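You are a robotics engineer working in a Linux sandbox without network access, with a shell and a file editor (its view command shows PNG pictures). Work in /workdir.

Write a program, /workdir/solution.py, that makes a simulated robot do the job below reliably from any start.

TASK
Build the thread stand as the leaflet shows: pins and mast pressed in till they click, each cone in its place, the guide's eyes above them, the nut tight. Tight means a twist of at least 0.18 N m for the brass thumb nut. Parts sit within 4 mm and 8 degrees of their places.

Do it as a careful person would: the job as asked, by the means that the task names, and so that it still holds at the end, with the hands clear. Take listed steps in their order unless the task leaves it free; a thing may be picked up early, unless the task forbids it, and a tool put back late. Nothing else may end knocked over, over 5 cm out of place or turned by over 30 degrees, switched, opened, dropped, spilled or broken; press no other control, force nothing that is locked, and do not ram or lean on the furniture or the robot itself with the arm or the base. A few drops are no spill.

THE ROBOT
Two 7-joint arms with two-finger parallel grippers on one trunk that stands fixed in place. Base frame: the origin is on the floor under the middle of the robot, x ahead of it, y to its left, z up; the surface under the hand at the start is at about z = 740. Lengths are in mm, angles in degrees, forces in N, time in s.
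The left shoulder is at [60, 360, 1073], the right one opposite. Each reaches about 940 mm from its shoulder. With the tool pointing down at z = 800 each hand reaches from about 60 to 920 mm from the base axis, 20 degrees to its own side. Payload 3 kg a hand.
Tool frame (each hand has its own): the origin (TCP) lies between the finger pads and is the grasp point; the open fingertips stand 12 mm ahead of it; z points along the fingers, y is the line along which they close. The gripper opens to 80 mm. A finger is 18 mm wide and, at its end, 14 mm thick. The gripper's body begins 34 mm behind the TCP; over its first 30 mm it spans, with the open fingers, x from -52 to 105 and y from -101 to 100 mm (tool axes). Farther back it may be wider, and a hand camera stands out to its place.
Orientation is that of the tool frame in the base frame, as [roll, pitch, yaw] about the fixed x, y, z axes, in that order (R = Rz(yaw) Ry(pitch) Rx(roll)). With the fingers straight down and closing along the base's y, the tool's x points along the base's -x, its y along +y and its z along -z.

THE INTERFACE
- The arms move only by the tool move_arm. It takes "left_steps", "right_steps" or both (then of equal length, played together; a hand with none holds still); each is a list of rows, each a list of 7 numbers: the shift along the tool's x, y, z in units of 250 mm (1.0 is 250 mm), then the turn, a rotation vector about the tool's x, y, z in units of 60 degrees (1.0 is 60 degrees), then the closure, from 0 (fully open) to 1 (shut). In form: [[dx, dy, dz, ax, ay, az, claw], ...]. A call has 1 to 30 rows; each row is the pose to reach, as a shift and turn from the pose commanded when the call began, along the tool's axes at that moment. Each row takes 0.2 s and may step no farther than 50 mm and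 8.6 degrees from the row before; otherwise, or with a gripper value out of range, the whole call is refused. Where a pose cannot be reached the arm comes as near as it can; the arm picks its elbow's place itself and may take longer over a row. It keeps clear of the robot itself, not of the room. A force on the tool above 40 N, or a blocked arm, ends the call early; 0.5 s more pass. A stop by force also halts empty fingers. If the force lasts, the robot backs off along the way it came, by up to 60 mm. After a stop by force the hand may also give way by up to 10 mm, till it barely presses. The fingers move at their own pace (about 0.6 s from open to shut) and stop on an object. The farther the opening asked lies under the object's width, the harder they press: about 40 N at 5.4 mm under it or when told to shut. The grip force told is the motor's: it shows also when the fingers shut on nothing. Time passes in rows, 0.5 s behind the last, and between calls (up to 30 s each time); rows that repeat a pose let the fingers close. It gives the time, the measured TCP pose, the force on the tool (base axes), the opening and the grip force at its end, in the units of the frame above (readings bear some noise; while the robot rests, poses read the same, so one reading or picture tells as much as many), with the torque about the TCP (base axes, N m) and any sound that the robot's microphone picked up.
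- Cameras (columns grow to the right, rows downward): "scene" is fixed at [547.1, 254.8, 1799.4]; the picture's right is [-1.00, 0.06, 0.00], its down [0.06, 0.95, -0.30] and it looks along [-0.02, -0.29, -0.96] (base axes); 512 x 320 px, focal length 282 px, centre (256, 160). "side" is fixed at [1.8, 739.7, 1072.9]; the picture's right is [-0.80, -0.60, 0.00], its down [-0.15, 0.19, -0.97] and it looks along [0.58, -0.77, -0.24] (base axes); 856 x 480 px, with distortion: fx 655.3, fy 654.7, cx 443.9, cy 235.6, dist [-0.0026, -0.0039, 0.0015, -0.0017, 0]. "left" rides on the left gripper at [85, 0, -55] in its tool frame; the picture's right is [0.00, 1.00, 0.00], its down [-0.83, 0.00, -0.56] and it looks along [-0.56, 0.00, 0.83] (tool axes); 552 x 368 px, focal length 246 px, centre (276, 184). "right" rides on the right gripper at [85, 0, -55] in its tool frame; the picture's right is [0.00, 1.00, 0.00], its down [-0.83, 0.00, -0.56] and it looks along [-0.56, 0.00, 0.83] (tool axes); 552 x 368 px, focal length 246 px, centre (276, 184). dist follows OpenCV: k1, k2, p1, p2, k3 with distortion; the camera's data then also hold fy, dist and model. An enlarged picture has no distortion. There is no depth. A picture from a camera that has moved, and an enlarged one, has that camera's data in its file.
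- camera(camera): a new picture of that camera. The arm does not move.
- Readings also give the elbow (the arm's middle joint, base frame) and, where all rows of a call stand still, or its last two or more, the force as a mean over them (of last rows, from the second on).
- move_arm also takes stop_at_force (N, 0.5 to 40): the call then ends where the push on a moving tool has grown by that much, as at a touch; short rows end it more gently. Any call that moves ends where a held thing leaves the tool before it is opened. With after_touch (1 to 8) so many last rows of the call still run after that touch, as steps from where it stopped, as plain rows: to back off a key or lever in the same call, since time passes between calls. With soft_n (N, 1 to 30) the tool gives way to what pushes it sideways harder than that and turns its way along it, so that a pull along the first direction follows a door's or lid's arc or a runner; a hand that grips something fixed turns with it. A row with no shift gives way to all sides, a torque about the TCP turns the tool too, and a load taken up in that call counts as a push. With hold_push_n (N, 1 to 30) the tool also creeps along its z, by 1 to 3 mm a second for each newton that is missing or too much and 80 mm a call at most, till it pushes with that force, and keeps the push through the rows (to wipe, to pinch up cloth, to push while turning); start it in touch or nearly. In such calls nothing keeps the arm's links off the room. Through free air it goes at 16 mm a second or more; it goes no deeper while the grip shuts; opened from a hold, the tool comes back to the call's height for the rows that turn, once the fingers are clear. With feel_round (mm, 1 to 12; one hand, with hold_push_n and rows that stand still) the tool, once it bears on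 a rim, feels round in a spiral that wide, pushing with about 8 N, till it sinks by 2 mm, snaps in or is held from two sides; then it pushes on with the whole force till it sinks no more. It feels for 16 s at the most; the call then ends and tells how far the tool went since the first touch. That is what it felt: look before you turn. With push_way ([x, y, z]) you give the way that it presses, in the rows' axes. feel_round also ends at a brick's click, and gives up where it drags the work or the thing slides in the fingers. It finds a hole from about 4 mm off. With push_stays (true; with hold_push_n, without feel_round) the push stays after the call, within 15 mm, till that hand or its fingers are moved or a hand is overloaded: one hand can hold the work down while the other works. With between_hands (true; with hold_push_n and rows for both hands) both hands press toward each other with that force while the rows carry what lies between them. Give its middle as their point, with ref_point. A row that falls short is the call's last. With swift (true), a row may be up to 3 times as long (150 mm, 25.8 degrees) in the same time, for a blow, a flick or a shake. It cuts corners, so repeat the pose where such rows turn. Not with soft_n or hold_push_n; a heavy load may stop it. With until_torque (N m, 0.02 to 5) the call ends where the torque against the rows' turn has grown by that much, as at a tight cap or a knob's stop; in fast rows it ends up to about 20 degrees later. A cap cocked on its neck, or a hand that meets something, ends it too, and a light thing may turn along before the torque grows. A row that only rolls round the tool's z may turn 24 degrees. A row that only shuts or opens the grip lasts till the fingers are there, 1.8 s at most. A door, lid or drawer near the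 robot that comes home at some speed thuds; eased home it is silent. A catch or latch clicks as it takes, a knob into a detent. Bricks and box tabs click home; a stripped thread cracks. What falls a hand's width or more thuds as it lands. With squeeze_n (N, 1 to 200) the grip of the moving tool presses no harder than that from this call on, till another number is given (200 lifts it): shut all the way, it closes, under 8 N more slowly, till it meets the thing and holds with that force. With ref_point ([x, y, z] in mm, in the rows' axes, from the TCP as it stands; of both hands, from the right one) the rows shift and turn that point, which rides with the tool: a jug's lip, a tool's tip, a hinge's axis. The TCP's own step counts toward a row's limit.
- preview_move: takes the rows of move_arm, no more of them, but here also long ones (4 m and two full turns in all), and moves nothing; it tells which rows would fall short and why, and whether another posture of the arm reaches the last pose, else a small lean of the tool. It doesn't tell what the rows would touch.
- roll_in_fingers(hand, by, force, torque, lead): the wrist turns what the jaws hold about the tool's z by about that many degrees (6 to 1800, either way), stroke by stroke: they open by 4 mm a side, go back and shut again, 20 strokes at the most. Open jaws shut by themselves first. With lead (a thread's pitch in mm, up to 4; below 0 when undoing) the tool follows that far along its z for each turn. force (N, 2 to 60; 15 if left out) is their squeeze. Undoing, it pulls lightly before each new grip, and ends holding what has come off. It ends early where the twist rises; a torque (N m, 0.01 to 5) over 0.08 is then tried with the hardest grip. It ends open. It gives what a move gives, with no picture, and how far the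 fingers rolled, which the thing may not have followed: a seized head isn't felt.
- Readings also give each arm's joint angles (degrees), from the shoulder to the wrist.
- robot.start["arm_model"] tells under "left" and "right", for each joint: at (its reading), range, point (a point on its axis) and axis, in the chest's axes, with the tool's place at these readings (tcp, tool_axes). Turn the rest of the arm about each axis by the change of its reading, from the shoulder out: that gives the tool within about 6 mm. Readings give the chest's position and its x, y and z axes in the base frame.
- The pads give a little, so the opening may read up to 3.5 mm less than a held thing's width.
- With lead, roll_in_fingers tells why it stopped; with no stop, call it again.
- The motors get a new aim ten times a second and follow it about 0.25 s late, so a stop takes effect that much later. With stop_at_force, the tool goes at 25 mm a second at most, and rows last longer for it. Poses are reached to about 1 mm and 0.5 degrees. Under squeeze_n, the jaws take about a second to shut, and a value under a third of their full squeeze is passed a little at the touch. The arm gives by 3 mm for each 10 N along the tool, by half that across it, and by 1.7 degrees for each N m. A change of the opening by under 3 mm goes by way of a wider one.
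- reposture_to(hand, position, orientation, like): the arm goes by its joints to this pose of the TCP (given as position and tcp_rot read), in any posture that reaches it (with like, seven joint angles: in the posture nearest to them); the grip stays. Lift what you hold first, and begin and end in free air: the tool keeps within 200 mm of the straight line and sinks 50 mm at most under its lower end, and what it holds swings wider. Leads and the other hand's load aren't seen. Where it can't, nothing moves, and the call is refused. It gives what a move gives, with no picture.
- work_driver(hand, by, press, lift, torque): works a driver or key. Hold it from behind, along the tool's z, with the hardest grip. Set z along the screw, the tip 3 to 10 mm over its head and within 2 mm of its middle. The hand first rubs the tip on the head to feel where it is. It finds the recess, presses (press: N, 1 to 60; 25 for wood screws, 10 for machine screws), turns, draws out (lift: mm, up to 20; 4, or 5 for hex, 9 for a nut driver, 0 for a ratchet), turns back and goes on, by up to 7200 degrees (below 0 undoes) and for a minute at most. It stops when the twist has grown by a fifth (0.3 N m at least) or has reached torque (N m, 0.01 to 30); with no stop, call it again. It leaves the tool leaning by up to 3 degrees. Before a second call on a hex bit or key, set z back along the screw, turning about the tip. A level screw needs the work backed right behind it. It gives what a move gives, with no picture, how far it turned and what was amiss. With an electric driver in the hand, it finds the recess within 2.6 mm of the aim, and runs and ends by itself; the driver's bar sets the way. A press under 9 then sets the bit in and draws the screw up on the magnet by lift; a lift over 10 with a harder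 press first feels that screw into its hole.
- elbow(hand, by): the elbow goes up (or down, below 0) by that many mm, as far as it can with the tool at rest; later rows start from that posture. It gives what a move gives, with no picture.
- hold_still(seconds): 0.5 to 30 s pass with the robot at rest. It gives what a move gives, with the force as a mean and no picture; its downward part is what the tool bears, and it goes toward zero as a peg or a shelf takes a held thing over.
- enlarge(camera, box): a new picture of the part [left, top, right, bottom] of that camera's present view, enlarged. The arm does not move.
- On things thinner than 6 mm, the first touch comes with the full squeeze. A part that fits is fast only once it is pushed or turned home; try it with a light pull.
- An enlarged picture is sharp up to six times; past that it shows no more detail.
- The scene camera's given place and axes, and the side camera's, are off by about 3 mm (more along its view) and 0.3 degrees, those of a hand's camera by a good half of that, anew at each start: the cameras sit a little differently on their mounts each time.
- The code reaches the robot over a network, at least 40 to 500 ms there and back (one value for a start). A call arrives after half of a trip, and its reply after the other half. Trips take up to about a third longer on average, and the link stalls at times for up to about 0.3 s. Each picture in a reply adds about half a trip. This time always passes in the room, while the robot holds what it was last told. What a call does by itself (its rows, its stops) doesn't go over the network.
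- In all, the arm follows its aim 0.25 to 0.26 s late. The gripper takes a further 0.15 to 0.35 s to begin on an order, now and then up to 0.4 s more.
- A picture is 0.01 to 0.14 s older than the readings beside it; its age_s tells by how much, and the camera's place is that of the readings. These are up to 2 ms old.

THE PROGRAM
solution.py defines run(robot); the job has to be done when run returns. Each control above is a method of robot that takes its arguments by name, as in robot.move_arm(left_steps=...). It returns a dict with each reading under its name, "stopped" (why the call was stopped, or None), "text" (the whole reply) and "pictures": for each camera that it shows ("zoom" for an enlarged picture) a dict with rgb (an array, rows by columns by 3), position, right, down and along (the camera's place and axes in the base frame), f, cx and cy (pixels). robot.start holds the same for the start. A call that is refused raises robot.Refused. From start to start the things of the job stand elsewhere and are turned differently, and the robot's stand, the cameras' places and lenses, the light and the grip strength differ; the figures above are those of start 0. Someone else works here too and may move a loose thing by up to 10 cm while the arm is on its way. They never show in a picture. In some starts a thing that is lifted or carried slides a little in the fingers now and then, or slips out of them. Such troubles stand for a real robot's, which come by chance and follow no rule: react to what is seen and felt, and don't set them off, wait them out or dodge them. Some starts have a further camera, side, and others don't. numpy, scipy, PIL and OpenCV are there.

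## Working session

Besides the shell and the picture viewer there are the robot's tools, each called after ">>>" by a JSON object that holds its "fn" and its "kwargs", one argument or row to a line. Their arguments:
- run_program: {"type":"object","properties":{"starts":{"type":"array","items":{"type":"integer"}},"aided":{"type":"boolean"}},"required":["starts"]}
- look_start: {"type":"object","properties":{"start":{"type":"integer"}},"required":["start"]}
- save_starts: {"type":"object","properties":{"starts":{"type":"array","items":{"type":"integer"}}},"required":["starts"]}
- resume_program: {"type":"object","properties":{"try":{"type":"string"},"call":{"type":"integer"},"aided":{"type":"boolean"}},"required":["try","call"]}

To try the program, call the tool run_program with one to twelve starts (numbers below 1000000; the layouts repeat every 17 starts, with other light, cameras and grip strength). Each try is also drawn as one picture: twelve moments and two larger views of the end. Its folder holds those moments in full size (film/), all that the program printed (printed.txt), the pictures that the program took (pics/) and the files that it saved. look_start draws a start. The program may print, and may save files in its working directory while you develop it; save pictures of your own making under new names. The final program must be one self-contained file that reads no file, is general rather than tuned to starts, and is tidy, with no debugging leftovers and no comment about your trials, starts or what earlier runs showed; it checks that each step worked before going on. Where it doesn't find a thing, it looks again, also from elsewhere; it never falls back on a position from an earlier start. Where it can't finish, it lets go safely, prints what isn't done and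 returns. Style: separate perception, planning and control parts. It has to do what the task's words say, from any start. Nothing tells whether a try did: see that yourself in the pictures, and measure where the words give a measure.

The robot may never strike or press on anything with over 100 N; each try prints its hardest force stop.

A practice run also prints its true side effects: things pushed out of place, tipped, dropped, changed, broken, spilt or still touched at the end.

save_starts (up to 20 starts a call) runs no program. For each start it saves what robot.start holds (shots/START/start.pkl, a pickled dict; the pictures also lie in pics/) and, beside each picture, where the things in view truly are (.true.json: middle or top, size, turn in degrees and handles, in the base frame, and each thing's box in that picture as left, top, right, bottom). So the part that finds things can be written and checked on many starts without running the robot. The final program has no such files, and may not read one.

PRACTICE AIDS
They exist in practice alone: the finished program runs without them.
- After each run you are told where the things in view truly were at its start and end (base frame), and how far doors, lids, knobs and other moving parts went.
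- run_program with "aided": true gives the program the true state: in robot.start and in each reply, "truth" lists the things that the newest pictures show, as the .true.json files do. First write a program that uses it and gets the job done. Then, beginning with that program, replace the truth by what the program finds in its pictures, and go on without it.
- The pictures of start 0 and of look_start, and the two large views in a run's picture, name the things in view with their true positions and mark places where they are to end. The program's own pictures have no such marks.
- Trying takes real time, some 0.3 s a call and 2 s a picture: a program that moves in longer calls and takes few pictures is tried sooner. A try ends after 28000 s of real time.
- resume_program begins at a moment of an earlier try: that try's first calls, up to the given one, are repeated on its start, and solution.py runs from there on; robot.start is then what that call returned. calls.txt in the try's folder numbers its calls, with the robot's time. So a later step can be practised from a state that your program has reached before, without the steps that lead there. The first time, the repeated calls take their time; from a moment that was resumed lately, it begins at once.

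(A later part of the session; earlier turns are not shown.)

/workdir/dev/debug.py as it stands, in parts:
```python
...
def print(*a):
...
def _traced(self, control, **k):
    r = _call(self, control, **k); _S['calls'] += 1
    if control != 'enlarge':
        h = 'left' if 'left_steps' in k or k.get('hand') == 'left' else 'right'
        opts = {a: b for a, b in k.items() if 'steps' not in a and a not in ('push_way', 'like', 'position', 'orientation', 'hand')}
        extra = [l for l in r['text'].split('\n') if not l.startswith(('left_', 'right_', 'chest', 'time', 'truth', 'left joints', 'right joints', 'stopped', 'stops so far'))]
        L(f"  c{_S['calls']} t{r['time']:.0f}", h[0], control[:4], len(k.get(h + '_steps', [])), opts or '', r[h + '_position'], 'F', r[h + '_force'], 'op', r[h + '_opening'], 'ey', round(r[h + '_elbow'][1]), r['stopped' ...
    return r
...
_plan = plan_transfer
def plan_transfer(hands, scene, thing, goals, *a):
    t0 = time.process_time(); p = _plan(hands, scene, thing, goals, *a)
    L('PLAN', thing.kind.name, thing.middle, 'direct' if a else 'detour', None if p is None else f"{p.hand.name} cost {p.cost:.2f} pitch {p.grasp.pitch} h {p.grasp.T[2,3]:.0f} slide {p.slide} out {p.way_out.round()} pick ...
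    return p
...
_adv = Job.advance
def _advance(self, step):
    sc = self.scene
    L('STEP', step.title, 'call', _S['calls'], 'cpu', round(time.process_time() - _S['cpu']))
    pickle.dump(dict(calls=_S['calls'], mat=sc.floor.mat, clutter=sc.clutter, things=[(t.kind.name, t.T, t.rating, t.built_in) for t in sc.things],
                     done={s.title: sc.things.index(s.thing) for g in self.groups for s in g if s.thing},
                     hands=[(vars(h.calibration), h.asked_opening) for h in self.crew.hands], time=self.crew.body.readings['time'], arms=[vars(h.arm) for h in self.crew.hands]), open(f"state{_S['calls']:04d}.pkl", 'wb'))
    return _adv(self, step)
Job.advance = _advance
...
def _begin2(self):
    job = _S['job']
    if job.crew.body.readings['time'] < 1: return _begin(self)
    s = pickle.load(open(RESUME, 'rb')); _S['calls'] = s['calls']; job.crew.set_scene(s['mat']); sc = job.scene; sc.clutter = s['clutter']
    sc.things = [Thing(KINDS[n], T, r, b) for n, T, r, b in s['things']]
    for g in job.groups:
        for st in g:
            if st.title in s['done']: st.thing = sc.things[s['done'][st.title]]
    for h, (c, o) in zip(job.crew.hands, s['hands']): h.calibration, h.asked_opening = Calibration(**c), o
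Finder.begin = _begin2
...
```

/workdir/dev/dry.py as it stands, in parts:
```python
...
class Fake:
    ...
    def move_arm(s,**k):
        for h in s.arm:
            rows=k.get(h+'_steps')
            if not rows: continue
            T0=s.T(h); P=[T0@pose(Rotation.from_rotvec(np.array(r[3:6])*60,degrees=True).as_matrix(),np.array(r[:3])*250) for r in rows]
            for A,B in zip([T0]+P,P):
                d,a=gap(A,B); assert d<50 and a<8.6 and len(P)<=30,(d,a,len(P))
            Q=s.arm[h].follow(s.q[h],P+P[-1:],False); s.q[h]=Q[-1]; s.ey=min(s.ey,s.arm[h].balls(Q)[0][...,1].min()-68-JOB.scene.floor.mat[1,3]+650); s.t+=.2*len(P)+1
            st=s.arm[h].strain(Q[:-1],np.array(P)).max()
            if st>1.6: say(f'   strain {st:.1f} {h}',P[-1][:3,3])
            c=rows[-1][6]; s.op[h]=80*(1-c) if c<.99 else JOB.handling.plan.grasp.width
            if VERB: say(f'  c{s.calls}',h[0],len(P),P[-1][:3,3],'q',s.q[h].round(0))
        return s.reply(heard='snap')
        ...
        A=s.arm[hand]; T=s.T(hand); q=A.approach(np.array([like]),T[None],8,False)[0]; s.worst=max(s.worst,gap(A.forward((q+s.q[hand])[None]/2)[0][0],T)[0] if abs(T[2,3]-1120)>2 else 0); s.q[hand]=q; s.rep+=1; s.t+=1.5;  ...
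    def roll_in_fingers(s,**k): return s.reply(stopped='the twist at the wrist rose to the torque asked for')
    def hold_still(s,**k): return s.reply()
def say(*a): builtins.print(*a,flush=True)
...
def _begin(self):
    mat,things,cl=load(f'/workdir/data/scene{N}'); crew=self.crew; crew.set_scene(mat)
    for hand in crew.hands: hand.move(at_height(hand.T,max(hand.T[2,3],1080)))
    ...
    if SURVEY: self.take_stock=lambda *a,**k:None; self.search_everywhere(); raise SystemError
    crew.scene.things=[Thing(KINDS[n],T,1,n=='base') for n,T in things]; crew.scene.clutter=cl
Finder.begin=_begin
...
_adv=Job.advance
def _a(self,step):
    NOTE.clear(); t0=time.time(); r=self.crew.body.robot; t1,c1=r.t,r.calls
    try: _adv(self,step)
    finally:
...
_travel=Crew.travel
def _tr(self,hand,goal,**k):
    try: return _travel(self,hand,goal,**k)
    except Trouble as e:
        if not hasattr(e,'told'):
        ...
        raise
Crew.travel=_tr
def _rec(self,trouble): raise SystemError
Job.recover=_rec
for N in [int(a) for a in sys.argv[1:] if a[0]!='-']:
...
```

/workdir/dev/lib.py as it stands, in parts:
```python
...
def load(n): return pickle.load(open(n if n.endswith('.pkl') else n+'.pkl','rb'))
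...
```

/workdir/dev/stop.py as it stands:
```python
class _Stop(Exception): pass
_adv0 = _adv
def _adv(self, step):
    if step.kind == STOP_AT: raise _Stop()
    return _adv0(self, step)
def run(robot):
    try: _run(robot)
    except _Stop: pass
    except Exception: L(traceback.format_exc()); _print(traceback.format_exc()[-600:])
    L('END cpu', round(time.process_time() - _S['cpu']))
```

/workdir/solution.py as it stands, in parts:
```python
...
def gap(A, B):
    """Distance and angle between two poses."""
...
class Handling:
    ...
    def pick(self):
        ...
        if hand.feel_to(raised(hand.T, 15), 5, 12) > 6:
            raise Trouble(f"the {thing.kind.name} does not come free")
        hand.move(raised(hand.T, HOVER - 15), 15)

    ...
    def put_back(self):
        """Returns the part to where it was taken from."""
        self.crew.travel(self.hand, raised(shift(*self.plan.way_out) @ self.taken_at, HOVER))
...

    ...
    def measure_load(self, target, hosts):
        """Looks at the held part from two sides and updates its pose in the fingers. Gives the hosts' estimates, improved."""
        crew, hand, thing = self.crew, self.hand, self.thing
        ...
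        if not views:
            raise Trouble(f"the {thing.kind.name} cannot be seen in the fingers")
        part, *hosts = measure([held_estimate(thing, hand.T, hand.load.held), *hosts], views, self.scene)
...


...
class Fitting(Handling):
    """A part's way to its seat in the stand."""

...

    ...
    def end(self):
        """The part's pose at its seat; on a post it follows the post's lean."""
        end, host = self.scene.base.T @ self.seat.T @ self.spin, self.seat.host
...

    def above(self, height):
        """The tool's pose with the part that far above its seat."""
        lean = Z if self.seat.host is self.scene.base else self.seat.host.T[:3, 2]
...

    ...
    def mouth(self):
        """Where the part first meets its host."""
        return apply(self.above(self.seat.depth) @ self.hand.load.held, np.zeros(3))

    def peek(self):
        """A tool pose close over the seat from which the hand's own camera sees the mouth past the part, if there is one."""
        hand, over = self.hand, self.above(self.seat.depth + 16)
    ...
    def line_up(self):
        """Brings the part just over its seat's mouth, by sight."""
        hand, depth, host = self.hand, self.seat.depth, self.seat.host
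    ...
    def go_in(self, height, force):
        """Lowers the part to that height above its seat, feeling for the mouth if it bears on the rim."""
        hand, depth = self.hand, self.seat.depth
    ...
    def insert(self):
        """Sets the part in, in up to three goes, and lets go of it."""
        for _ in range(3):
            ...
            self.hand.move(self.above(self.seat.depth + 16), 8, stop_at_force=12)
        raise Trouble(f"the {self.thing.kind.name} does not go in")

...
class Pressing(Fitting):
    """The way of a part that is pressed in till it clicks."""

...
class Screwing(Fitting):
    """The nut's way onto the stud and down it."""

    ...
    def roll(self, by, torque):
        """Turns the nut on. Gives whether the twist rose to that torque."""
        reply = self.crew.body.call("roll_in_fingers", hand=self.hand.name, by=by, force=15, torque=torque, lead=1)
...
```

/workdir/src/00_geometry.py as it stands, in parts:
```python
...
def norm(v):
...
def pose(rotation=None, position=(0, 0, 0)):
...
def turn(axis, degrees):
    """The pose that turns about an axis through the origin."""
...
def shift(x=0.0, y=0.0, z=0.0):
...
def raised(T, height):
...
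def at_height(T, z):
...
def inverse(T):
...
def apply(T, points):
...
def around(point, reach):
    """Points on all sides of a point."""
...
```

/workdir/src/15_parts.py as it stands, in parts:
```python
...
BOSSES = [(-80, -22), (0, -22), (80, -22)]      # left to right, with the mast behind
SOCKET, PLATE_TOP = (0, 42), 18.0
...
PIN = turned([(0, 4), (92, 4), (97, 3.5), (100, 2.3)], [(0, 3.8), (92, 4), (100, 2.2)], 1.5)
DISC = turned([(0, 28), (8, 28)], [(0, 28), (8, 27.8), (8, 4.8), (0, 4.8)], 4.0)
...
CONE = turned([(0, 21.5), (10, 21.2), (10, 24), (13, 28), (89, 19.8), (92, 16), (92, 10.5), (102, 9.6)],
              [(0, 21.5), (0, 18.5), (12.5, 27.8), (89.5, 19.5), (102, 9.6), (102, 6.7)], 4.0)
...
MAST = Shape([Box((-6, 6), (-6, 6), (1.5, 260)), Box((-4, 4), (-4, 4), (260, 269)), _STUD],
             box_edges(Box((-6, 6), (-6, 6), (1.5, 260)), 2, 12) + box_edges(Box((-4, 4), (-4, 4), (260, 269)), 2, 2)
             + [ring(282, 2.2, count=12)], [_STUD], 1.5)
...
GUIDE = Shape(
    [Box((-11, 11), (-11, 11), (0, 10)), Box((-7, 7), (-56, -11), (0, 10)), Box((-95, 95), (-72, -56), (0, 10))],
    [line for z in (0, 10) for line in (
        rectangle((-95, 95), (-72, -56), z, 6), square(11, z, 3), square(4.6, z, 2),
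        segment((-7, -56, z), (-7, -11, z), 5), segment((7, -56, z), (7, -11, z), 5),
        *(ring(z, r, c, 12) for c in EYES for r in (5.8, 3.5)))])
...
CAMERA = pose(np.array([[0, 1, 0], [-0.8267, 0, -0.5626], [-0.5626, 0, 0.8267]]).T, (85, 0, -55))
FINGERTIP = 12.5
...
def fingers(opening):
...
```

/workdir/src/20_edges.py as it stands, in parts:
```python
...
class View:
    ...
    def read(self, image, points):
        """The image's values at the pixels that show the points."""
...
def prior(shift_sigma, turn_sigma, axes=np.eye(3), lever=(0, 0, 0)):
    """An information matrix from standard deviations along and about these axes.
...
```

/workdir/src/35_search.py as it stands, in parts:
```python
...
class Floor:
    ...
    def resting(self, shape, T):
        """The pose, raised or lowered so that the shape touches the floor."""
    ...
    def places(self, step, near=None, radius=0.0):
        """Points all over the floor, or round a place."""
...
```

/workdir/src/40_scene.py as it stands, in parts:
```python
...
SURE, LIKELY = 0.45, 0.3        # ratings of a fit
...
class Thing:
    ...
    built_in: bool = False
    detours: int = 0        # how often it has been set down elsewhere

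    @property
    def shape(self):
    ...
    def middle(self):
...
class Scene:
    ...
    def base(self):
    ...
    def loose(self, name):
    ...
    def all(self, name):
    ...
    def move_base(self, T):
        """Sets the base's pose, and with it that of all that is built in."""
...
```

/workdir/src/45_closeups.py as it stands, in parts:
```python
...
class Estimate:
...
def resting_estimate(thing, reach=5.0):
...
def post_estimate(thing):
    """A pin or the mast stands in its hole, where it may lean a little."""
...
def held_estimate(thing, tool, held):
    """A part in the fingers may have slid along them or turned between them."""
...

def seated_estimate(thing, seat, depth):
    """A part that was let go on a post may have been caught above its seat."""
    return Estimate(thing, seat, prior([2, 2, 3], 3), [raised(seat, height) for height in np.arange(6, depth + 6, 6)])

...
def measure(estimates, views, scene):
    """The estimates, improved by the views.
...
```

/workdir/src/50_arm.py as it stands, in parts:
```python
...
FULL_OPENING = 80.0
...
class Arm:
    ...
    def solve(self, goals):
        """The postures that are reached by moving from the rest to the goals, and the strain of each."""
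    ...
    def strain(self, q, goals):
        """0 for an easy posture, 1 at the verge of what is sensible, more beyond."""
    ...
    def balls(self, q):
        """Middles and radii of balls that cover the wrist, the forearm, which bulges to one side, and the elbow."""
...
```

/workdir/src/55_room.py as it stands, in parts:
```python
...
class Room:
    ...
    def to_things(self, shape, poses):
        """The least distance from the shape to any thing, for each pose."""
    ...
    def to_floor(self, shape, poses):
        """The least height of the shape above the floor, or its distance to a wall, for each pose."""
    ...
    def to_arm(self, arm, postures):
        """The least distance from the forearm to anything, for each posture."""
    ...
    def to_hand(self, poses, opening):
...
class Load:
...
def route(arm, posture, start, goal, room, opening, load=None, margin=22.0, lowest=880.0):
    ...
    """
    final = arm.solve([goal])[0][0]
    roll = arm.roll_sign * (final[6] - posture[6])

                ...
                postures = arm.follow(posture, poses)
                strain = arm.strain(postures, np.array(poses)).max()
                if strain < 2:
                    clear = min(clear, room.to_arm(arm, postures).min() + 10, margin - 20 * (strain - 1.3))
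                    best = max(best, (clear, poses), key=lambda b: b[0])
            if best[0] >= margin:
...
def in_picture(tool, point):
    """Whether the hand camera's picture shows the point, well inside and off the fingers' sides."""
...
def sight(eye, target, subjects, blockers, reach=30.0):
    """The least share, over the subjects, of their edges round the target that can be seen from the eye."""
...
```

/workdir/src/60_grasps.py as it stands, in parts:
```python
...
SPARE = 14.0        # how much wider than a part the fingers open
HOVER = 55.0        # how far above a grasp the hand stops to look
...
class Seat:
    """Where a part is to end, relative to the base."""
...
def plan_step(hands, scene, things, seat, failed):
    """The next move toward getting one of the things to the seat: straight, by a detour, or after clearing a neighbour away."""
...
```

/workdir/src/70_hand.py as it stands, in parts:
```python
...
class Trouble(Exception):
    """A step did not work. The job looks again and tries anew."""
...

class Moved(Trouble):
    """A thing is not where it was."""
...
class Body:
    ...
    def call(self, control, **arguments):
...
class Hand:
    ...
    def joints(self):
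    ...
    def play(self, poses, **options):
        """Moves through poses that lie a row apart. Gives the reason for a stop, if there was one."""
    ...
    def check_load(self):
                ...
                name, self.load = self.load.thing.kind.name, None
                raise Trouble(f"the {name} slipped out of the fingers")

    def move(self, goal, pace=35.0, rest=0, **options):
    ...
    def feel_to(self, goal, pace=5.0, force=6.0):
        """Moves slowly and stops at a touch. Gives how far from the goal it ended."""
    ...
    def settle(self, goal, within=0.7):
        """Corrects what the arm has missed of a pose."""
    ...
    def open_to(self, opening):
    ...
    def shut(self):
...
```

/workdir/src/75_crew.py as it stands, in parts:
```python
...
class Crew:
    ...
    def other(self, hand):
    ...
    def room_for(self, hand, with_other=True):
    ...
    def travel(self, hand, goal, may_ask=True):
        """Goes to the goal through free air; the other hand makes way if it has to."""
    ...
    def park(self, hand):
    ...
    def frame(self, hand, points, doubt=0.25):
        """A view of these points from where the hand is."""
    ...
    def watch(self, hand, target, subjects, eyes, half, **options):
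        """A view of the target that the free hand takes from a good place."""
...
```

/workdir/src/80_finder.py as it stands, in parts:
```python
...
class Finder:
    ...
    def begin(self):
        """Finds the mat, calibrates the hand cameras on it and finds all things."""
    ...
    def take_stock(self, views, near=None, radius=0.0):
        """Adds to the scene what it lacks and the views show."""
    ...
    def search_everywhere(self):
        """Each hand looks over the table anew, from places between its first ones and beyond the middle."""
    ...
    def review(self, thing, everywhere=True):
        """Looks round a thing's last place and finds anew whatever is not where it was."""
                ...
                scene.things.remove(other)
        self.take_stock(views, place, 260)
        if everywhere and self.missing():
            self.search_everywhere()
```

```bash
cd /workdir; export OMP_NUM_THREADS=1 OPENBLAS_NUM_THREADS=1; grep -a "PRINT" runs/017_start3/log.txt | grep -av done | sort | uniq -c | cut -c1-170; cat > src/85_handling.py <<'EOF'


# ======================================================================================
# Control: taking a part and setting it in
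# ======================================================================================


class Handling:
    """One part's way, by a plan, from where it lies to another place on the mat."""

    def __init__(self, crew, plan):
        self.crew, self.scene, self.thing, self.plan = crew, crew.scene, plan.thing, plan
        self.hand, self.helper = plan.hand, crew.other(plan.hand)
        self.opening = min(plan.grasp.width + SPARE, FULL_OPENING)
        self.touched = False
        self.taken_at = None

    def carry_out(self):
        self.thing.detours += 1
        self.pick()
        self.set_down(self.plan.goal)

    def pick(self):
        hand, thing, grasp = self.hand, self.thing, self.plan.grasp
        thing.T = self.plan.part
        hand.asked_opening = self.opening
        self.crew.travel(hand, raised(thing.T @ grasp.T, HOVER))
        self.look_at_part()
        goal = thing.T @ grasp.T
        room = self.crew.room_for(hand, with_other=False)
        goal = raised(goal, max(0.8 - room.to_floor(fingers(round(self.opening)), [goal])[0], 0))
        hand.settle(raised(goal, HOVER - 10), 1.5)
        self.touched = True
        if hand.feel_to(raised(goal, 2), 8) > 3.5:
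            raise Trouble(f"the fingers met something at the {thing.kind.name}")
        hand.settle(goal, 1.0)
        hand.shut()
        if not -5 < hand.opening - grasp.width < 3:
            hand.open_to(self.opening)
            raise Trouble(f"the fingers did not get hold of the {thing.kind.name}")
        self.take_hold()
        self.taken_at = hand.T
        if self.plan.way_out.any():
            hand.feel_to(shift(*self.plan.way_out) @ hand.T, 3, 8)
        if hand.feel_to(raised(hand.T, 15), 5, 12) > 6:
            raise Trouble(f"the {thing.kind.name} does not come free")
        hand.move(raised(hand.T, HOVER - 15), 15)

    def look_at_part(self):
        thing = self.thing
        view = self.crew.frame(self.hand, around(thing.middle, min(thing.shape.radius + 20, 120)))
        found, = measure([resting_estimate(thing)], [view], self.scene)
        if found.rating >= LIKELY:
            thing.T = found.T
        elif found.seen > 0.2 and not thing.hard_to_see:
            raise Moved(thing)

    def take_hold(self):
        """Enters the part as the hand's load; the fingers have drawn it to their middle and squared it."""
        hand, grasp = self.hand, self.plan.grasp
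        x, _, z = (inverse(hand.T) @ self.thing.T @ grasp.T)[:3, 3]
        hand.load = Load(self.thing, shift(x, 0, z) @ inverse(grasp.T), grasp.width)

    def set_down(self, goal):
        hand = self.hand
        self.crew.travel(hand, raised(goal @ inverse(hand.load.held), 35))
        self.measure_load(self.thing.middle, [])
        tool = goal @ inverse(hand.load.held)
        hand.settle(raised(tool, 20), 1.5)
        hand.feel_to(raised(tool, -3), 3, 3)
        self.let_go()
        self.thing.T = self.scene.floor.resting(self.thing.shape, self.thing.T)

    def put_back(self):
        """Returns the part to where it was taken from."""
        tool = shift(*self.plan.way_out) @ self.taken_at
        self.crew.travel(self.hand, raised(tool, 110 if self.thing.shape is PIN else HOVER))
        self.hand.move(raised(tool, 40), 12, stop_at_force=8)
        self.hand.settle(raised(tool, 35))
        self.hand.feel_to(tool, 3, 4)
        self.let_go()

    def let_go(self):
        self.hand.open_to(self.opening - 3)
        self.hand.feel_to(self.retreat(), 10, 12)

    def retreat(self):
        """A pose at which the open fingers are clear of the part."""
        tool = self.hand.T
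        if self.thing.shape is MAST and self.thing.T[2, 2] > 0.9:
            return tool @ shift(0, 0, -45)
        top = apply(self.thing.T, self.thing.shape.points)[:, 2].max()
        return raised(tool, max(top + 40 - tool[2, 3], 45))

    def measure_load(self, target, hosts):
        """Looks at the held part from two sides and updates its pose in the fingers. Gives the hosts' estimates, improved."""
        crew, hand, thing = self.crew, self.hand, self.thing
        half = 55 if thing.shape in (CONE, DISC, GUIDE) else 40
        eye = (hand.T @ CAMERA)[:3, 3]
        own = in_picture(hand.T, target) and sight(eye, target, [thing], self.scene.blockers() + hand.in_own_view) > 0.2
        views = [crew.frame(hand, np.vstack([apply(thing.T, thing.shape.points), around(target, 25)]))] if own else []
        while len(views) < 2:
            view = crew.watch(self.helper, target, [thing] + [host.thing for host in hosts], [v.eye for v in views], half)
            if view is None:
                break
            views.append(view)
        if not views:
            raise Trouble(f"the {thing.kind.name} cannot be seen in the fingers")
        part, *hosts = measure([held_estimate(thing, hand.T, hand.load.held), *hosts], views, self.scene)
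        hand.load.held, thing.T = inverse(hand.T) @ part.T, part.T
        return hosts


class Fitting(Handling):
    """A part's way to its seat in the stand."""

    def __init__(self, crew, plan):
        super().__init__(crew, plan)
        self.seat = plan.seat
        self.spin = inverse(self.scene.base.T @ self.seat.T) @ plan.goal

    def carry_out(self):
        self.pick()
        self.insert()
        self.verify()
        self.thing.built_in = True

    @property
    def end(self):
        """The part's pose at its seat; on a post it follows the post's lean."""
        end, host = self.scene.base.T @ self.seat.T @ self.spin, self.seat.host
        if host is self.scene.base:
            return end
        along = (end[2, 3] - host.T[2, 3]) / host.T[2, 2]
        return pose(end[:3, :3], apply(host.T, [0, 0, along]))

    def above(self, height):
        """The tool's pose with the part that far above its seat."""
        lean = Z if self.seat.host is self.scene.base else self.seat.host.T[:3, 2]
        return shift(*(lean * min(height, self.seat.depth) + Z * max(height - self.seat.depth, 0))) @ self.end @ inverse(self.hand.load.held)

    @property
    def height(self):
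        return self.thing.T[2, 3] - self.end[2, 3]

    @property
    def mouth(self):
        """Where the part first meets its host."""
        return apply(self.above(self.seat.depth) @ self.hand.load.held, np.zeros(3))

    def insert(self):
        """Sets the part in, in up to three goes, and lets go of it."""
        for _ in range(3):
            self.line_up()
            if self.seat_part():
                self.let_go()
                return
            self.hand.move(self.above(self.seat.depth + 16), 8, stop_at_force=12)
        raise Trouble(f"the {self.thing.kind.name} does not go in")

    def peek(self):
        """A tool pose close over the seat from which the hand's own camera sees the mouth past the part, if there is one."""
        hand, over = self.hand, self.above(self.seat.depth + 16)
        room, mouth = self.crew.room_for(hand, with_other=False), self.mouth
        ways = [apply(turn(Z, angle), [aside, 0, up]) for aside, up in ((0, 0), (0, 15), (0, 30), (25, 10), (45, 10), (35, 35))
                for angle in range(0, 360, 45 if aside else 360)]
        for T in (shift(*way) @ over for way in ways):
            part = T @ hand.load.held
            blockers = self.scene.blockers(but=[self.thing]) + [(part, self.thing.shape), (T, fingers(round(hand.opening)))]
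            eye = (T @ CAMERA)[:3, 3]
            if in_picture(T, mouth) and sight(eye, mouth, [self.seat.host], blockers, 8) > 0.75:
                if min(room.to_things(self.thing.shape, [part])[0], room.to_hand([T], hand.opening)[0]) > 11:
                    return T
        return over

    def line_up(self):
        """Brings the part just over its seat's mouth, by sight."""
        hand, depth, host = self.hand, self.seat.depth, self.seat.host
        self.crew.travel(hand, self.peek())
        estimate = resting_estimate(host, 3) if host is self.scene.base else post_estimate(host)
        for _ in range(3):
            estimate, = self.measure_load(self.mouth, [estimate])
            self.enter_host(estimate)
            distance, angle = gap(hand.T, self.above(depth + 9))
            if distance < 3 and angle < 2:
                break
            hand.move(at_height(self.above(depth + 9), max(hand.T[2, 3], self.above(depth + 9)[2, 3])), 12)
            hand.settle(self.above(depth + 9), 1.5)
        hand.move(self.above(depth + 2.5), 4, rest=1)
        hand.settle(self.above(depth + 2.5))

    def enter_host(self, estimate):
        if estimate.rating < 0.8 * LIKELY:
            raise Moved(self.scene.base)
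        if estimate.thing is self.scene.base:
            self.scene.move_base(estimate.T)
        else:
            estimate.thing.T = estimate.T

    def seat_part(self):
        slide = self.plan.slide
        return self.go_in(slide if slide else -1.5, 6) and self.height < max(slide, self.seat.slide) + 3

    def go_in(self, height, force):
        """Lowers the part to that height above its seat, feeling for the mouth if it bears on the rim."""
        hand, depth = self.hand, self.seat.depth
        hand.feel_to(self.above(max(depth - 9, height)), 2, 5)
        if self.height > depth - 4:
            hand.play([hand.T] * 3, hold_push_n=8, feel_round=4, push_way=(hand.T[:3, :3].T @ -Z).tolist())
        if self.height > depth - 4:
            return False
        hand.feel_to(self.above(height), 2.5 if depth < 30 else 6, force)
        return True

    def retreat(self):
        tool = super().retreat()
        if self.seat.host.shape is PIN:
            tool = at_height(tool, max(tool[2, 3], apply(self.seat.host.T, [0, 0, 100])[2] + 35))
        return tool

    def verify(self):
        """Looks whether the part sits in its seat, and takes it further down if it is caught above."""
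        thing = self.thing
        for _ in range(3):
            found = self.look_at_seat()
            if found.rating < LIKELY and found.seen > 0.15:
                raise Moved(thing)
            if found.rating < LIKELY or found.T[2, 3] - self.end[2, 3] < 3:
                return
            thing.T = raised(self.end, found.T[2, 3] - self.end[2, 3])
            self.take_further()
        raise Trouble(f"the {thing.kind.name} stays above its seat")

    def look_at_seat(self):
        """An estimate of the part that was let go: from where the hands are, or else from better places."""
        crew, thing = self.crew, self.thing
        thing.T, tall = self.end, thing.shape is MAST
        target = apply(thing.T, [0, 0, 255 if tall else thing.shape.middle[2]])
        half = 45 if tall else max(min(thing.shape.radius, 60), self.seat.depth * 0.7) + 15
        estimate = seated_estimate(thing, self.seat.depth)
        views = [crew.frame(hand, around(target, half), 1.2) for hand in crew.hands if in_picture(hand.T, target)]
        found = measure([estimate], views, self.scene)[0] if views else estimate
        if found.rating < SURE or found.T[2, 3] - thing.T[2, 3] > 2:
            views = []
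            for hand in (self.helper, self.hand):
                views += filter(None, [crew.watch(hand, target, [thing], [view.eye for view in views], half)])
            found = measure([estimate], views, self.scene)[0] if views else found
        return found

    def take_further(self):
        """Grips the part anew where it is caught, and seats it."""
        hand, tool = self.hand, self.thing.T @ self.plan.grasp.T
        tool = raised(tool, max(self.plan.slide - self.height, 0))
        self.crew.travel(hand, raised(tool, HOVER) if self.thing.shape is not MAST else tool @ shift(0, 0, -45))
        hand.feel_to(tool, 5)
        hand.shut()
        self.take_hold()
        self.seat_part()
        self.let_go()


class Pressing(Fitting):
    """The way of a part that is pressed in till it clicks."""

    def seat_part(self):
        hand, body = self.hand, self.crew.body
        body.sounds = ""
        if not self.go_in(-1.5, 12):
            return False
        for force in (16, 22, 30):
            if "snap" in body.sounds:
                return True
            hand.move(raised(hand.T, -2 - force / 5), 1.5, rest=1, stop_at_force=force)
        return "snap" in body.sounds or self.holds_fast()

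    def holds_fast(self):
        hand = self.hand
        hand.move(raised(hand.T, 2), 1)
        return hand.feel_to(raised(hand.T, 7), 1.5, 5) > 2.5


class Screwing(Fitting):
    """The nut's way onto the stud and down it."""

    TIGHT, FIRM = 0.2, 0.3      # N m

    def seat_part(self):
        hand = self.hand
        hand.feel_to(self.above(self.seat.depth - 8), 1.5, 4)
        hand.load = None
        for _ in range(7):
            if self.roll(1800, self.TIGHT):
                break
            floor = self.end[2, 3] + FINGERTIP + 2.5
            if hand.T[2, 3] < floor:
                hand.move(at_height(hand.T, floor), 2)
        else:
            raise Trouble("the nut does not get tight")
        self.roll(120, self.FIRM)
        self.thing.T = self.end
        return True

    def roll(self, by, torque):
        """Turns the nut on. Gives whether the twist rose to that torque."""
        reply = self.crew.body.call("roll_in_fingers", hand=self.hand.name, by=by, force=15, torque=torque, lead=1)
        return "torque" in str(reply["stopped"])
EOF
cat > src/90_job.py <<'EOF'


# ======================================================================================
# The job, in the leaflet's order
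# ======================================================================================


@dataclass(eq=False)
class Step:
    title: str
    kind: str
    seat: tuple         # x, y, z in the base's frame
    depth: float
    slide: float
    host: str           # the title of the step whose part this one goes onto
    way: type = Fitting
    thing: Thing = None


def leaflet_steps():
    """The leaflet's steps in groups; within a group the order is free."""
    sides = list(zip(("left", "middle", "right"), BOSSES, ("red", "yellow", "blue")))
    return [
        [Step(f"{side} pin", "pin", (*boss, 18), 12, 0, "", Pressing) for side, boss, _ in sides],
        [Step(f"{side} disc", "disc", (*boss, 30), 88, 24, f"{side} pin") for side, boss, _ in sides],
        [Step(f"{side} insert", "insert", (*boss, 38), 80, 24, f"{side} pin") for side, boss, _ in sides],
        [Step(f"{colour} cone", f"{colour} cone", (*boss, 38), 80, 18, f"{side} pin") for side, boss, colour in sides],
        [Step("mast", "mast", (*SOCKET, 18), 26, 0, "", Pressing)],
        [Step("guide", "guide", (*SOCKET, 278), 22, 0, "mast")],
        [Step("nut", "nut", (*SOCKET, 288), 12, 0, "mast", Screwing)]]


class Job:
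    def __init__(self, robot):
        self.crew = Crew(robot)
        self.finder = Finder(self.crew)
        self.groups = leaflet_steps()
        self.handling = None

    @property
    def scene(self):
        return self.crew.scene

    def undone(self, steps=None):
        return [step for step in (steps or sum(self.groups, [])) if step.thing is None]

    def seat(self, step):
        hosts = [s.thing for group in self.groups for s in group if s.title == step.host]
        return Seat(shift(*step.seat), step.depth, step.slide, hosts[0] if hosts else self.scene.base, step.way is Screwing)

    def build(self):
        for group in self.groups:
            troubles, failed = 0, []
            while self.undone(group):
                steps = self.undone(group)
                try:
                    self.advance(steps[troubles % len(steps)], failed)
                except Trouble as trouble:
                    troubles += 1
                    if troubles > 4 + 2 * len(group):
                        raise
                    print(f"{trouble}; trying again")
                    if self.handling and not isinstance(trouble, (Moved, Slipped)):
                        failed.append(self.handling.plan)
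                    self.recover(trouble)

    def advance(self, step, failed):
        """Does the step, or sets a part down where it makes the step easier."""
        crew, scene = self.crew, self.scene
        self.handling = None
        if not scene.loose(step.kind) or not scene.all("base"):
            self.finder.search_everywhere()
            raise Trouble(f"the {step.kind} had to be looked for")
        things = sorted(scene.loose(step.kind), key=lambda t: (t.T[2, 2] < 0.999, norm(t.middle - scene.base.middle)))
        plan = plan_step(crew.hands, scene, things, self.seat(step), failed)
        if plan is None:
            self.finder.review(things[0])
            raise Trouble(f"there is no way to take the {step.kind}")
        self.handling = (step.way if plan.seat else Handling)(crew, plan)
        self.handling.carry_out()
        if plan.seat:
            step.thing = plan.thing
            print(f"{step.title}: done")

    def recover(self, trouble):
        """Frees the hand and finds what is no longer where it was."""
        handling = self.handling
        doubtful = [trouble.thing] if isinstance(trouble, Moved) else []
        if handling and handling.touched:
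            doubtful += [handling.thing] if handling.thing not in doubtful else []
            self.free(handling)
        for thing in doubtful:
            with contextlib.suppress(Trouble):
                self.finder.review(thing)

    @staticmethod
    def free(handling):
        """Takes the hand up and away; what it holds goes back to where it was taken from."""
        hand = handling.hand
        for _ in range(3):
            try:
                hand.feel_to(raised(hand.T, 40), 8, 15)
                if hand.load:
                    handling.put_back()
                return hand.open_to(handling.opening)
            except Trouble as trouble:
                print(trouble)

    def finish(self):
        """Lets go of what is held and takes the hands away."""
        if self.handling and self.handling.hand.load:
            self.free(self.handling)
        for hand in self.crew.hands:
            with contextlib.suppress(Trouble):
                self.crew.park(hand)


def run(robot):
    job = Job(robot)
    try:
        job.finder.begin()
        job.build()
    except Trouble as trouble:
        print(f"Giving up: {trouble}")
    if job.scene:
        job.finish()
    if job.undone():
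        print("Not done:", ", ".join(step.title for step in job.undone()))
    else:
        print("The thread stand is built.")
EOF
python3 - <<'EOF'
p='/workdir/src/70_hand.py'; s=open(p).read()
s=s.replace('''class Moved(Trouble):''','''class Slipped(Trouble):
    """A part has left the fingers."""


class Moved(Trouble):''').replace('raise Trouble(f"the {name} slipped','raise Slipped(f"the {name} slipped')
open(p,'w').write(s)
p='/workdir/src/40_scene.py'; s=open(p).read()
s=s.replace('''    detours: int = 0        # how often it has been set down elsewhere
''','''    detours: int = 0            # how often it has been set down elsewhere
    hard_to_see: bool = False   # whether it was once missed where it lay
''')
open(p,'w').write(s)
p='/workdir/src/80_finder.py'; s=open(p).read()
s=s.replace('''        self.take_stock(views, place, 260)
''','''        thing.hard_to_see = thing in scene.things and not scene.confirms_moved
        self.take_stock(views, place, 260)
''').replace(" and not scene.confirms_moved","")
open(p,'w').write(s)
p='/workdir/src/45_closeups.py'; s=open(p).read()
s=s.replace('''def seated_estimate(thing, seat, depth):
    """A part that was let go on a post may have been caught above its seat."""
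    return Estimate(thing, seat, prior([2, 2, 3], 3), [raised(seat, height) for height in np.arange(6, depth + 6, 6)])''','''def seated_estimate(thing, depth):
    """A part that was let go may have been caught above its seat."""
    return Estimate(thing, thing.T, prior([2, 2, 3], 3), [raised(thing.T, height) for height in np.arange(6, depth + 6, 6)])''')
open(p,'w').write(s)
p='/workdir/dev/debug.py'; s=open(p).read()
s=s.replace('''def plan_transfer(hands, scene, thing, goals, *a):
    t0 = time.process_time(); p = _plan(hands, scene, thing, goals, *a)''','''def plan_transfer(hands, scene, thing, goals, *a, **k):
    t0 = time.process_time(); p = _plan(hands, scene, thing, goals, *a, **k)''')
s=s.replace("def _advance(self, step):","def _advance(self, step, failed):").replace("return _adv(self, step)","return _adv(self, step, failed)")
s=s.replace("    for h, (c, o) in zip(job.crew.hands","    sc.move_base(sc.base.T)\n    for h, (c, o) in zip(job.crew.hands")
s=s.replace("'truth', 'left joints'","'truth', 'left joints'")
open(p,'w').write(s)
p='/workdir/dev/stop.py'; s=open(p).read()
s=s.replace("def _adv(self, step):","def _adv(self, step, failed):").replace("_adv0(self, step)","_adv0(self, step, failed)")
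open(p,'w').write(s)
p='/workdir/dev/dry.py'; s=open(p).read()
s=s.replace("def _a(self,step):","def _a(self,step,failed):").replace("try: _adv(self,step)","try: _adv(self,step,failed)").replace("crew.scene.clutter=cl","crew.scene.clutter=cl; crew.scene.move_base(crew.scene.base.T)")
s=s.replace("def _rec(self,trouble): raise SystemError","def _rec(self,trouble): raise SystemError\nFinder.review=lambda *a,**k:None")
open(p,'w').write(s)
EOF
(timeout 560 python3 dev/dry.py 1 10 > /tmp/d1.txt 2>&1 &) ; timeout 560 python3 dev/dry.py 2 5 > /tmp/d2.txt 2>&1; sleep 5; cut -c1-200 /tmp/d1.txt /tmp/d2.txt
```

```text
      1 PRINT Giving up: the base is not where it was
      7 PRINT the base is not where it was; trying again
      1 PRINT the insert is not where it was; trying again
      7 PRINT the right hand did not get through (stopped in row 4 (right hand): the arm was blocked; the commanded pose is now the measured one); trying again
      1 PRINT the right hand did not get through (stopped in row 6 (right hand): the arm was blocked; the commanded pose is now the measured one); trying again
== layout 1
 left pin: l0.1 p0 s0 p120 l133/48@92 l124/190 l133/58@91 l116/190 s140/140 48s cpu3
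 middle pin: l0.2 p0 s0 p120 l133/49@98 l119/185 l133/59@97 l110/185 s140/140 35s cpu2
 right pin: l0.1 p0 s0 p120 l133/55@102 l206/174 l133/64@101 l185/174 s140/140 31s cpu2
 left disc: l1.0 p46 s0 p55 l53/60@84 l138/104 l53/54@84 l0/104 s49/76 63s cpu6
   strain 2.3 left [593.27 112.08 909.68]
 middle disc: l2.0 p46 s18 p55 l53/60@83 l119/104 l53/54@79 l0/104 s49/75 49s cpu8
 right disc: l0.7 p0 s0 detour p78 l76/75@28 42s cpu7
 right disc: l0.8 p40 s0 p64 l60/77@58 l138/105 l60/66@71 l0/104 s62/59 42s cpu5
 left insert: r1.0 p35 s0 p75 l69/28@75 l126/82 l69/35@73 l0/82 s67/65 49s cpu26
 middle insert: r0.7 p0 s18 p75 l71/24@134 l84/82 l71/35@129 l38/82 s67/67 34s cpu11
   strain 2.3 right [560.08 110.97 920.25]
 right insert: r1.7 p65 s0 p74 l72/29@92 l73/82 l72/35@88 l0/82 s67/70 54s cpu3
 red cone: r1.7 p-65 s0 p150 l127/55@114 l64/77 l127/56@114 l70/63 s115/55 72s cpu18
 yellow cone: r0.1 p0 s0 p118 l110/53@106 l77/76 l110/64@129 l2/76 s94/118 53s cpu7
 blue cone: r1.3 p50 s0 p120 l112/58@95 l74/76 l112/67@92 l0/76 s116/120 51s cpu10
 mast: r0.8 p70 s0 p52 l25/19@52 l92/66 l22/23@41 l79/106 s56 48s cpu5
 guide: l0.4 p0.0 s0 p245 l201/72@87 l130/92 l201/89@84 l80/92 s234/137 63s cpu4
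 nut: r0.6 p0 s0 p72 l62/43@103 l26/31 l62/43@102 l20/31 s72/70 47s cpu4
  PRINT The thread stand is built.
   t 875 calls 474 pics 125 repostures 20 stray 8.8 wall 50
== layout 10
 left pin: l0.1 p0 s0 p120 l133/49@95 l220/145 l133/59@94 l207/145 s140/140 46s cpu2
 middle pin: l0.2 p0 s0 p120 l133/45@108 l218/127 l133/55@107 l210/125 s140/140 34s cpu3
 right pin: l0.0 p0 s0 p120 l133/49@111 l120/137 l133/59@110 l100/137 s140/140 40s cpu3
 left disc: l2.3 p20 s0 detour p76 l74/78@47 44s cpu4
 left disc: l0.8 p40 s0 p64 l60/61@76 l138/104 l60/56@75 l0/104 s62/62 41s cpu3
 middle disc: l0.9 p20 s0 detour p76 l74/78@47 44s cpu3
 middle disc: l2.3 p46 s18 p55 l53/60@84 l123/104 l53/48@81 l0/104 s49/62 61s cpu6
 right disc: l2.1 p40 s24 p55 l60/58@88 l138/104 l60/61@93 l0/99 s62/27 55s cpu6
 left insert: l1.4 p0 s18 p75 l71/25@116 l81/80 l71/36@113 l35/80 s67/56 46s cpu20
 middle insert: r1.1 p-20 s18 p75 l73/32@126 l64/83 l73/39@141 l51/82 s69/67 43s cpu8
 right insert: r2.3 p-35 s6 p75 l47/30@102 l62/82 l47/33@102 l62/82 s67/67 37s cpu8
 red cone: r0.5 p-20 s0 p119 l119/51@115 l71/76 l119/65@121 l26/76 s115/116 42s cpu7
 yellow cone: r0.6 p-20 s0 p119 l119/46@116 l70/77 l119/64@104 l26/76 s96/116 41s cpu6
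 blue cone: r0.2 p0 s0 p118 l110/52@90 l77/76 l110/63@134 l2/76 s97/118 40s cpu4
 mast: l1.0 p-70 s0 p72 l19/19@23 l83/107 l22/22@24 l107/81 s97/92 58s cpu7
 guide: l0.3 p0.0 s0 p245 l201/248@95 l130/92 l201/212@92 l80/92 s234/201 36s cpu2
 nut: l1.0 p0 s0 p72 l62/51@82 l26/32 l62/40@81 l20/32 s70/76 37s cpu6
  PRINT The thread stand is built.
   t 835 calls 468 pics 129 repostures 13 stray 7.0 wall 16
== layout 2
 left pin: l0.2 p0 s0 p120 l133/45@108 l124/301 l133/55@107 l116/292 s140/136 46s cpu3
 middle pin: l0.2 p0 s0 p120 l133/45@102 l117/154 l133/55@101 l108/154 s140/140 35s cpu2
 right pin: l0.1 p0 s0 p120 l133/45@106 l205/133 l133/55@105 l185/133 s140 30s cpu1
 left disc: l1.3 p40 s0 p64 l60/58@81 l141/104 l60/54@79 l0/104 s61/74 46s cpu5
 middle disc: l2.1 p46 s18 p55 l53/61@83 l122/104 l53/54@81 l0/104 s49/76 44s cpu8
 right disc: l0.9 p40 s0 p64 l60/73@74 l138/104 l60/73@72 l0/104 s61/62 46s cpu5
 left insert: r0.7 p0 s18 p75 l71/25@106 l83/82 l71/33@103 l37/82 s51/61 42s cpu19
 middle insert: l1.6 p0 s18 p75 l71/24@114 l82/82 l71/35@111 l36/82 s65/55 47s cpu22
 right insert: r2.2 p65 s0 p74 l72/15@89 l73/80 l72/33@72 l0/83 s60/67 60s cpu5
 red cone: r0.7 p35 s0 p122 l120/50@76 l78/76 l120/63@75 l0/76 s109/122 43s cpu5
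 yellow cone: r1.5 p-96 s0 detour p147 l120/105@36 38s cpu15
 yellow cone: r1.9 p80 s0 p119 l63/49@66 l76/60 l61/65@20 l76/76 s91 71s cpu19
 blue cone: r1.3 p65 s0 p115 l113/61@84 l0/76 l113/59@83 l0/76 s116/121 66s cpu22
 mast: r0.7 p90 s0 p126 l24/19@86 l83/80 l22/24@99 l80/88 s100 57s cpu7
 guide: l0.3 p0.0 s0 p245 l201/71@89 l130/90 l201/76@87 l80/90 s234/137 57s cpu5
 nut: r0.4 p0 s0 p70 l62/46@111 l26/32 l62/42@110 l20/32 s73/70 47s cpu5
  PRINT The thread stand is built.
   t 866 calls 470 pics 123 repostures 19 stray 8.2 wall 70
== layout 5
 left pin: l0.1 p0 s0 p120 l133/49@98 l202/159 l133/59@98 l193/159 s140/140 43s cpu2
 middle pin: l0.2 p0 s0 p120 l133/45@115 l220/151 l133/55@114 l210/150 s140/140 36s cpu2
 right pin: l0.1 p0 s0 p120 l133/49@111 l121/153 l133/59@110 l100/153 s140/140 41s cpu3
 left disc: l1.1 p40 s0 p64 l60/57@79 l139/104 l60/66@71 l0/104 s62/74 49s cpu4
 middle disc: l0.3 p0 s0 detour p78 l76/68@33 32s cpu4
 middle disc: l2.3 p46 s18 p55 l53/61@82 l122/104 l53/53@79 l0/104 s49/75 64s cpu10
 right disc: l1.7 p40 s0 p55 l60/32@85 l138/104 l60/53@86 l0/104 s62/73 37s cpu6
 left insert: r0.8 p0 s18 p75 l71/24@129 l80/82 l71/35@125 l34/82 s50/50 50s cpu21
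 middle insert: r0.8 p0 s18 p75 l71/25@127 l80/80 l71/36@125 l34/80 s33/50 34s cpu19
 right insert: r0.7 p0 s18 p75 l71/29@127 l80/88 l71/62@125 l34/88 s31/50 33s cpu13
 red cone: r0.0 p0 s0 p118 l110/61@126 l77/76 l110/64@126 l2/76 s115/118 33s cpu5
 yellow cone: r0.4 p20 s0 p122 l114/60@85 l67/76 l114/64@84 l0/76 s97/122 36s cpu7
 blue cone: r2.1 p96 s0 p121 l65/56@94 l76/76 l62/56@100 l76/62 s115 66s cpu12
 mast: r0.7 p90 s0 p124 l19/19@62 l83/83 l21/22@40 l102/81 s100 66s cpu9
 guide: l0.4 p0.0 s0 p245 l201/70@91 l130/91 l201/71@88 l80/91 s234/140 46s cpu3
 nut: r0.7 p0 s0 p70 l62/29@94 l26/32 l62/23@94 l20/32 s73/70 45s cpu4
  PRINT The thread stand is built.
   t 799 calls 445 pics 124 repostures 11 stray 5.7 wall 66
```

```bash
cd /workdir; export OMP_NUM_THREADS=1 OPENBLAS_NUM_THREADS=1; python3 - <<'EOF'
p='/workdir/dev/dry.py'; s=open(p).read()
s=s.replace("if st>1.6: say(f'   strain {st:.1f} {h}',P[-1][:3,3])","""if st>1.6:
                S=s.arm[h].strain(Q[:-1],np.array(P)); i=S.argmax(); f=sys._getframe(3)
                say(f'   strain {st:.1f} {h} row {i}/{len(P)} last {S[-1]:.1f}',P[i][:3,3].round(),'q',Q[i].round(),f.f_code.co_name,f.f_back.f_code.co_name,f.f_back.f_back.f_code.co_name)""")
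open(p,'w').write(s)
EOF
(timeout 560 python3 dev/dry.py -q 1 0 3 > /tmp/d1.txt 2>&1 &) ; timeout 560 python3 dev/dry.py -q 6 8 14 > /tmp/d2.txt 2>&1; sleep 20; cut -c1-200 /tmp/d1.txt /tmp/d2.txt
```

```text
== layout 1
   strain 2.3 left row 16/22 last 1.3 [557. 190. 903.] q [ 54.  16. -32. 126. 164.  -2.  18.] cruise travel _tr
   strain 2.3 right row 4/20 last 1.3 [518. -72. 904.] q [ 52.  15. -19. 126. 164.   2. -84.] cruise travel _tr
  PRINT The thread stand is built.
   t 875 calls 474 pics 125 repostures 20 stray 8.8 wall 50
== layout 0
  PRINT The thread stand is built.
   t 845 calls 450 pics 122 repostures 14 stray 4.0 wall 116
== layout 3
  PRINT The thread stand is built.
   t 813 calls 443 pics 121 repostures 17 stray 5.9 wall 31
== layout 6
   strain 2.2 left row 12/19 last 1.3 [589. 219. 915.] q [ 47.  18. -29. 122. 164.  -4.  23.] cruise travel _tr
  PRINT The thread stand is built.
   t 840 calls 461 pics 124 repostures 19 stray 8.2 wall -6
== layout 8
  PRINT The thread stand is built.
   t 798 calls 451 pics 125 repostures 15 stray 6.9 wall 5
== layout 14
   strain 2.1 left row 4/15 last 1.3 [581. 127. 950.] q [-35.  30.  45. 142. -44. -30. 119.] cruise travel _tr
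  PRINT The thread stand is built.
   t 887 calls 489 pics 127 repostures 23 stray 6.5 wall 44
```

```bash
cd /workdir; export OMP_NUM_THREADS=1 OPENBLAS_NUM_THREADS=1; python3 - <<'EOF'
p='/workdir/dev/dry.py'; s=open(p).read()
s=s.replace("            st=s.arm[h].strain(Q[:-1],np.array(P)).max()\n","""            B,RR=s.arm[h].balls(Q); W=B[...,1]-RR-JOB.scene.floor.mat[1,3]+650
            if W.min()<25:
                i,b=np.unravel_index(W.argmin(),W.shape); i=min(i,len(P)-1); f=sys._getframe(3)
                say(f'   wall {W.min():.0f} {h} ball {b} row {i}/{len(P)}',T0[:3,3].round(),P[i][:3,3].round(),P[-1][:3,3].round(),'q',Q[i].round(),f.f_code.co_name,f.f_back.f_code.co_name,f.f_back.f_back.f_back.f_code.co_name)
            st=s.arm[h].strain(Q[:-1],np.array(P)).max()
""")
open(p,'w').write(s)
p='/workdir/src/55_room.py'; s=open(p).read()
s=s.replace('''                strain = arm.strain(postures, np.array(poses)).max()
                if strain < 2:
                    clear = min(clear, room.to_arm(arm, postures).min() + 10, margin - 20 * (strain - 1.3))
''','''                strains = arm.strain(postures, np.array(poses))
                if strains.max() < 2:
                    clear = min(clear, room.to_arm(arm, postures).min() + 10, margin - 20 * (strains.max() - 1.3),
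                                margin - 40 * (strains[-1] - max(least_strain + 0.1, 0.95)))
''').replace("    final = arm.solve([goal])[0][0]\n","    (final,), (least_strain,) = arm.solve([goal])\n")
open(p,'w').write(s)
EOF
(timeout 560 python3 dev/dry.py -q 1 10 > /tmp/d1.txt 2>&1 &) ; timeout 560 python3 dev/dry.py -q 6 8 14 > /tmp/d2.txt 2>&1; cut -c1-220 /tmp/d1.txt /tmp/d2.txt
```

```text
== layout 1
   strain 2.3 left row 16/22 last 1.3 [557. 190. 903.] q [ 54.  16. -32. 126. 164.  -2.  18.] cruise travel _tr
  PRINT The thread stand is built.
   t 867 calls 465 pics 125 repostures 15 stray 8.8 wall 50
== layout 10
   wall 16 right ball 6 row 2/4 [398. -35. 993.] [ 392. -157. 1035.] [ 392. -157. 1035.] q [ 38. -31.  -6. 157.  -7.  44.  30.] cruise travel park
  PRINT The thread stand is built.
   t 835 calls 468 pics 129 repostures 13 stray 7.0 wall 16
== layout 6
   wall 12 right ball 6 row 0/2 [374. -67. 961.] [ 375. -104.  978.] [ 375. -104.  978.] q [ 67. -24. -28. 159. -46.  34.  76.] cruise travel park
   wall -6 right ball 6 row 0/2 [ 375. -104.  978.] [ 376. -141.  996.] [ 376. -141.  996.] q [ 53. -30. -18. 163. -34.  36.  62.] cruise travel park
   wall -6 right ball 6 row 0/2 [ 376. -141.  996.] [ 376. -178. 1014.] [ 376. -178. 1014.] q [ 40. -35.  -9. 165. -21.  39.  47.] cruise travel park
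   wall 12 right ball 6 row 0/2 [ 376. -178. 1014.] [ 377. -215. 1032.] [ 377. -215. 1032.] q [ 26. -40.  -0. 165.  -8.  44.  32.] cruise travel park
  PRINT The thread stand is built.
   t 815 calls 453 pics 124 repostures 16 stray 6.0 wall -6
== layout 8
   wall 25 right ball 6 row 3/5 [373.  27. 910.] [ 375. -129.  980.] [ 375. -129.  980.] q [ 61. -28. -29. 164. -40.  28.  53.] cruise travel park
   wall 5 right ball 6 row 1/3 [ 375. -129.  980.] [ 377. -207. 1015.] [ 377. -207. 1015.] q [ 41. -40. -17. 167. -20.  39.  30.] cruise travel park
  PRINT The thread stand is built.
   t 798 calls 451 pics 125 repostures 15 stray 6.9 wall 5
== layout 14
   strain 2.1 left row 4/15 last 1.3 [581. 127. 950.] q [-35.  30.  45. 142. -44. -30. 119.] cruise travel _tr
  PRINT The thread stand is built.
   t 887 calls 489 pics 127 repostures 23 stray 6.5 wall 44
```

```bash
cd /workdir; export OMP_NUM_THREADS=1 OPENBLAS_NUM_THREADS=1; python3 - <<'EOF'
p='/workdir/dev/dry.py'; s=open(p).read()
s=s.replace("    try: return _travel(self,hand,goal,**k)\n","""    try:
        q0,T0=hand.joints,hand.T; _travel(self,hand,goal,**k); q,st=hand.arm.solve([goal]); s1=hand.arm.strain(hand.joints[None],goal[None])[0]
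        if s1>1.05:
            say('   ended strained',round(s1,2),hand.name,'from',q0.round(),'at',hand.joints.round(),'solve',q[0].round(),st[0].round(2))
            pickle.dump(dict(N=N,hand=hand.name,q=q0,T=T0,goal=goal,points=self.room_for(hand).points,mat=self.scene.floor.mat,op=hand.opening,load=hand.load and (hand.load.thing.kind.name,hand.load.held)),open(f'/tmp/fail{N}.pkl','wb'))
        return
""")
open(p,'w').write(s)
EOF
(timeout 560 python3 dev/dry.py -q 1 > /tmp/d1.txt 2>&1 &) ; timeout 560 python3 dev/dry.py -q 14 > /tmp/d2.txt 2>&1; sleep 8; cut -c1-220 /tmp/d1.txt /tmp/d2.txt
```

```text
== layout 1
   strain 2.3 left row 16/22 last 1.3 [557. 190. 903.] q [ 54.  16. -32. 126. 164.  -2.  18.] cruise travel _tr
   ended strained 1.3 left from [-25.  19.  -8. 140.  47.  61.  19.] at [ 84.  42. -53. 110. 164. -11.  69.] solve [  22.   16.    3.  128. -105.   22.  -53.] 0.52
  PRINT The thread stand is built.
   t 867 calls 465 pics 125 repostures 15 stray 8.8 wall 50
== layout 14
   strain 2.1 left row 4/15 last 1.3 [581. 127. 950.] q [-35.  30.  45. 142. -44. -30. 119.] cruise travel _tr
   ended strained 1.27 left from [ 42.  53.  -8.  86. -25.  10.  15.] at [-66.  71.  71. 131. -24.  -3. 118.] solve [  2.  20.   3. 123. 104.  47.  40.] 0.0
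  PRINT The thread stand is built.
   t 887 calls 489 pics 127 repostures 23 stray 6.5 wall 44
```

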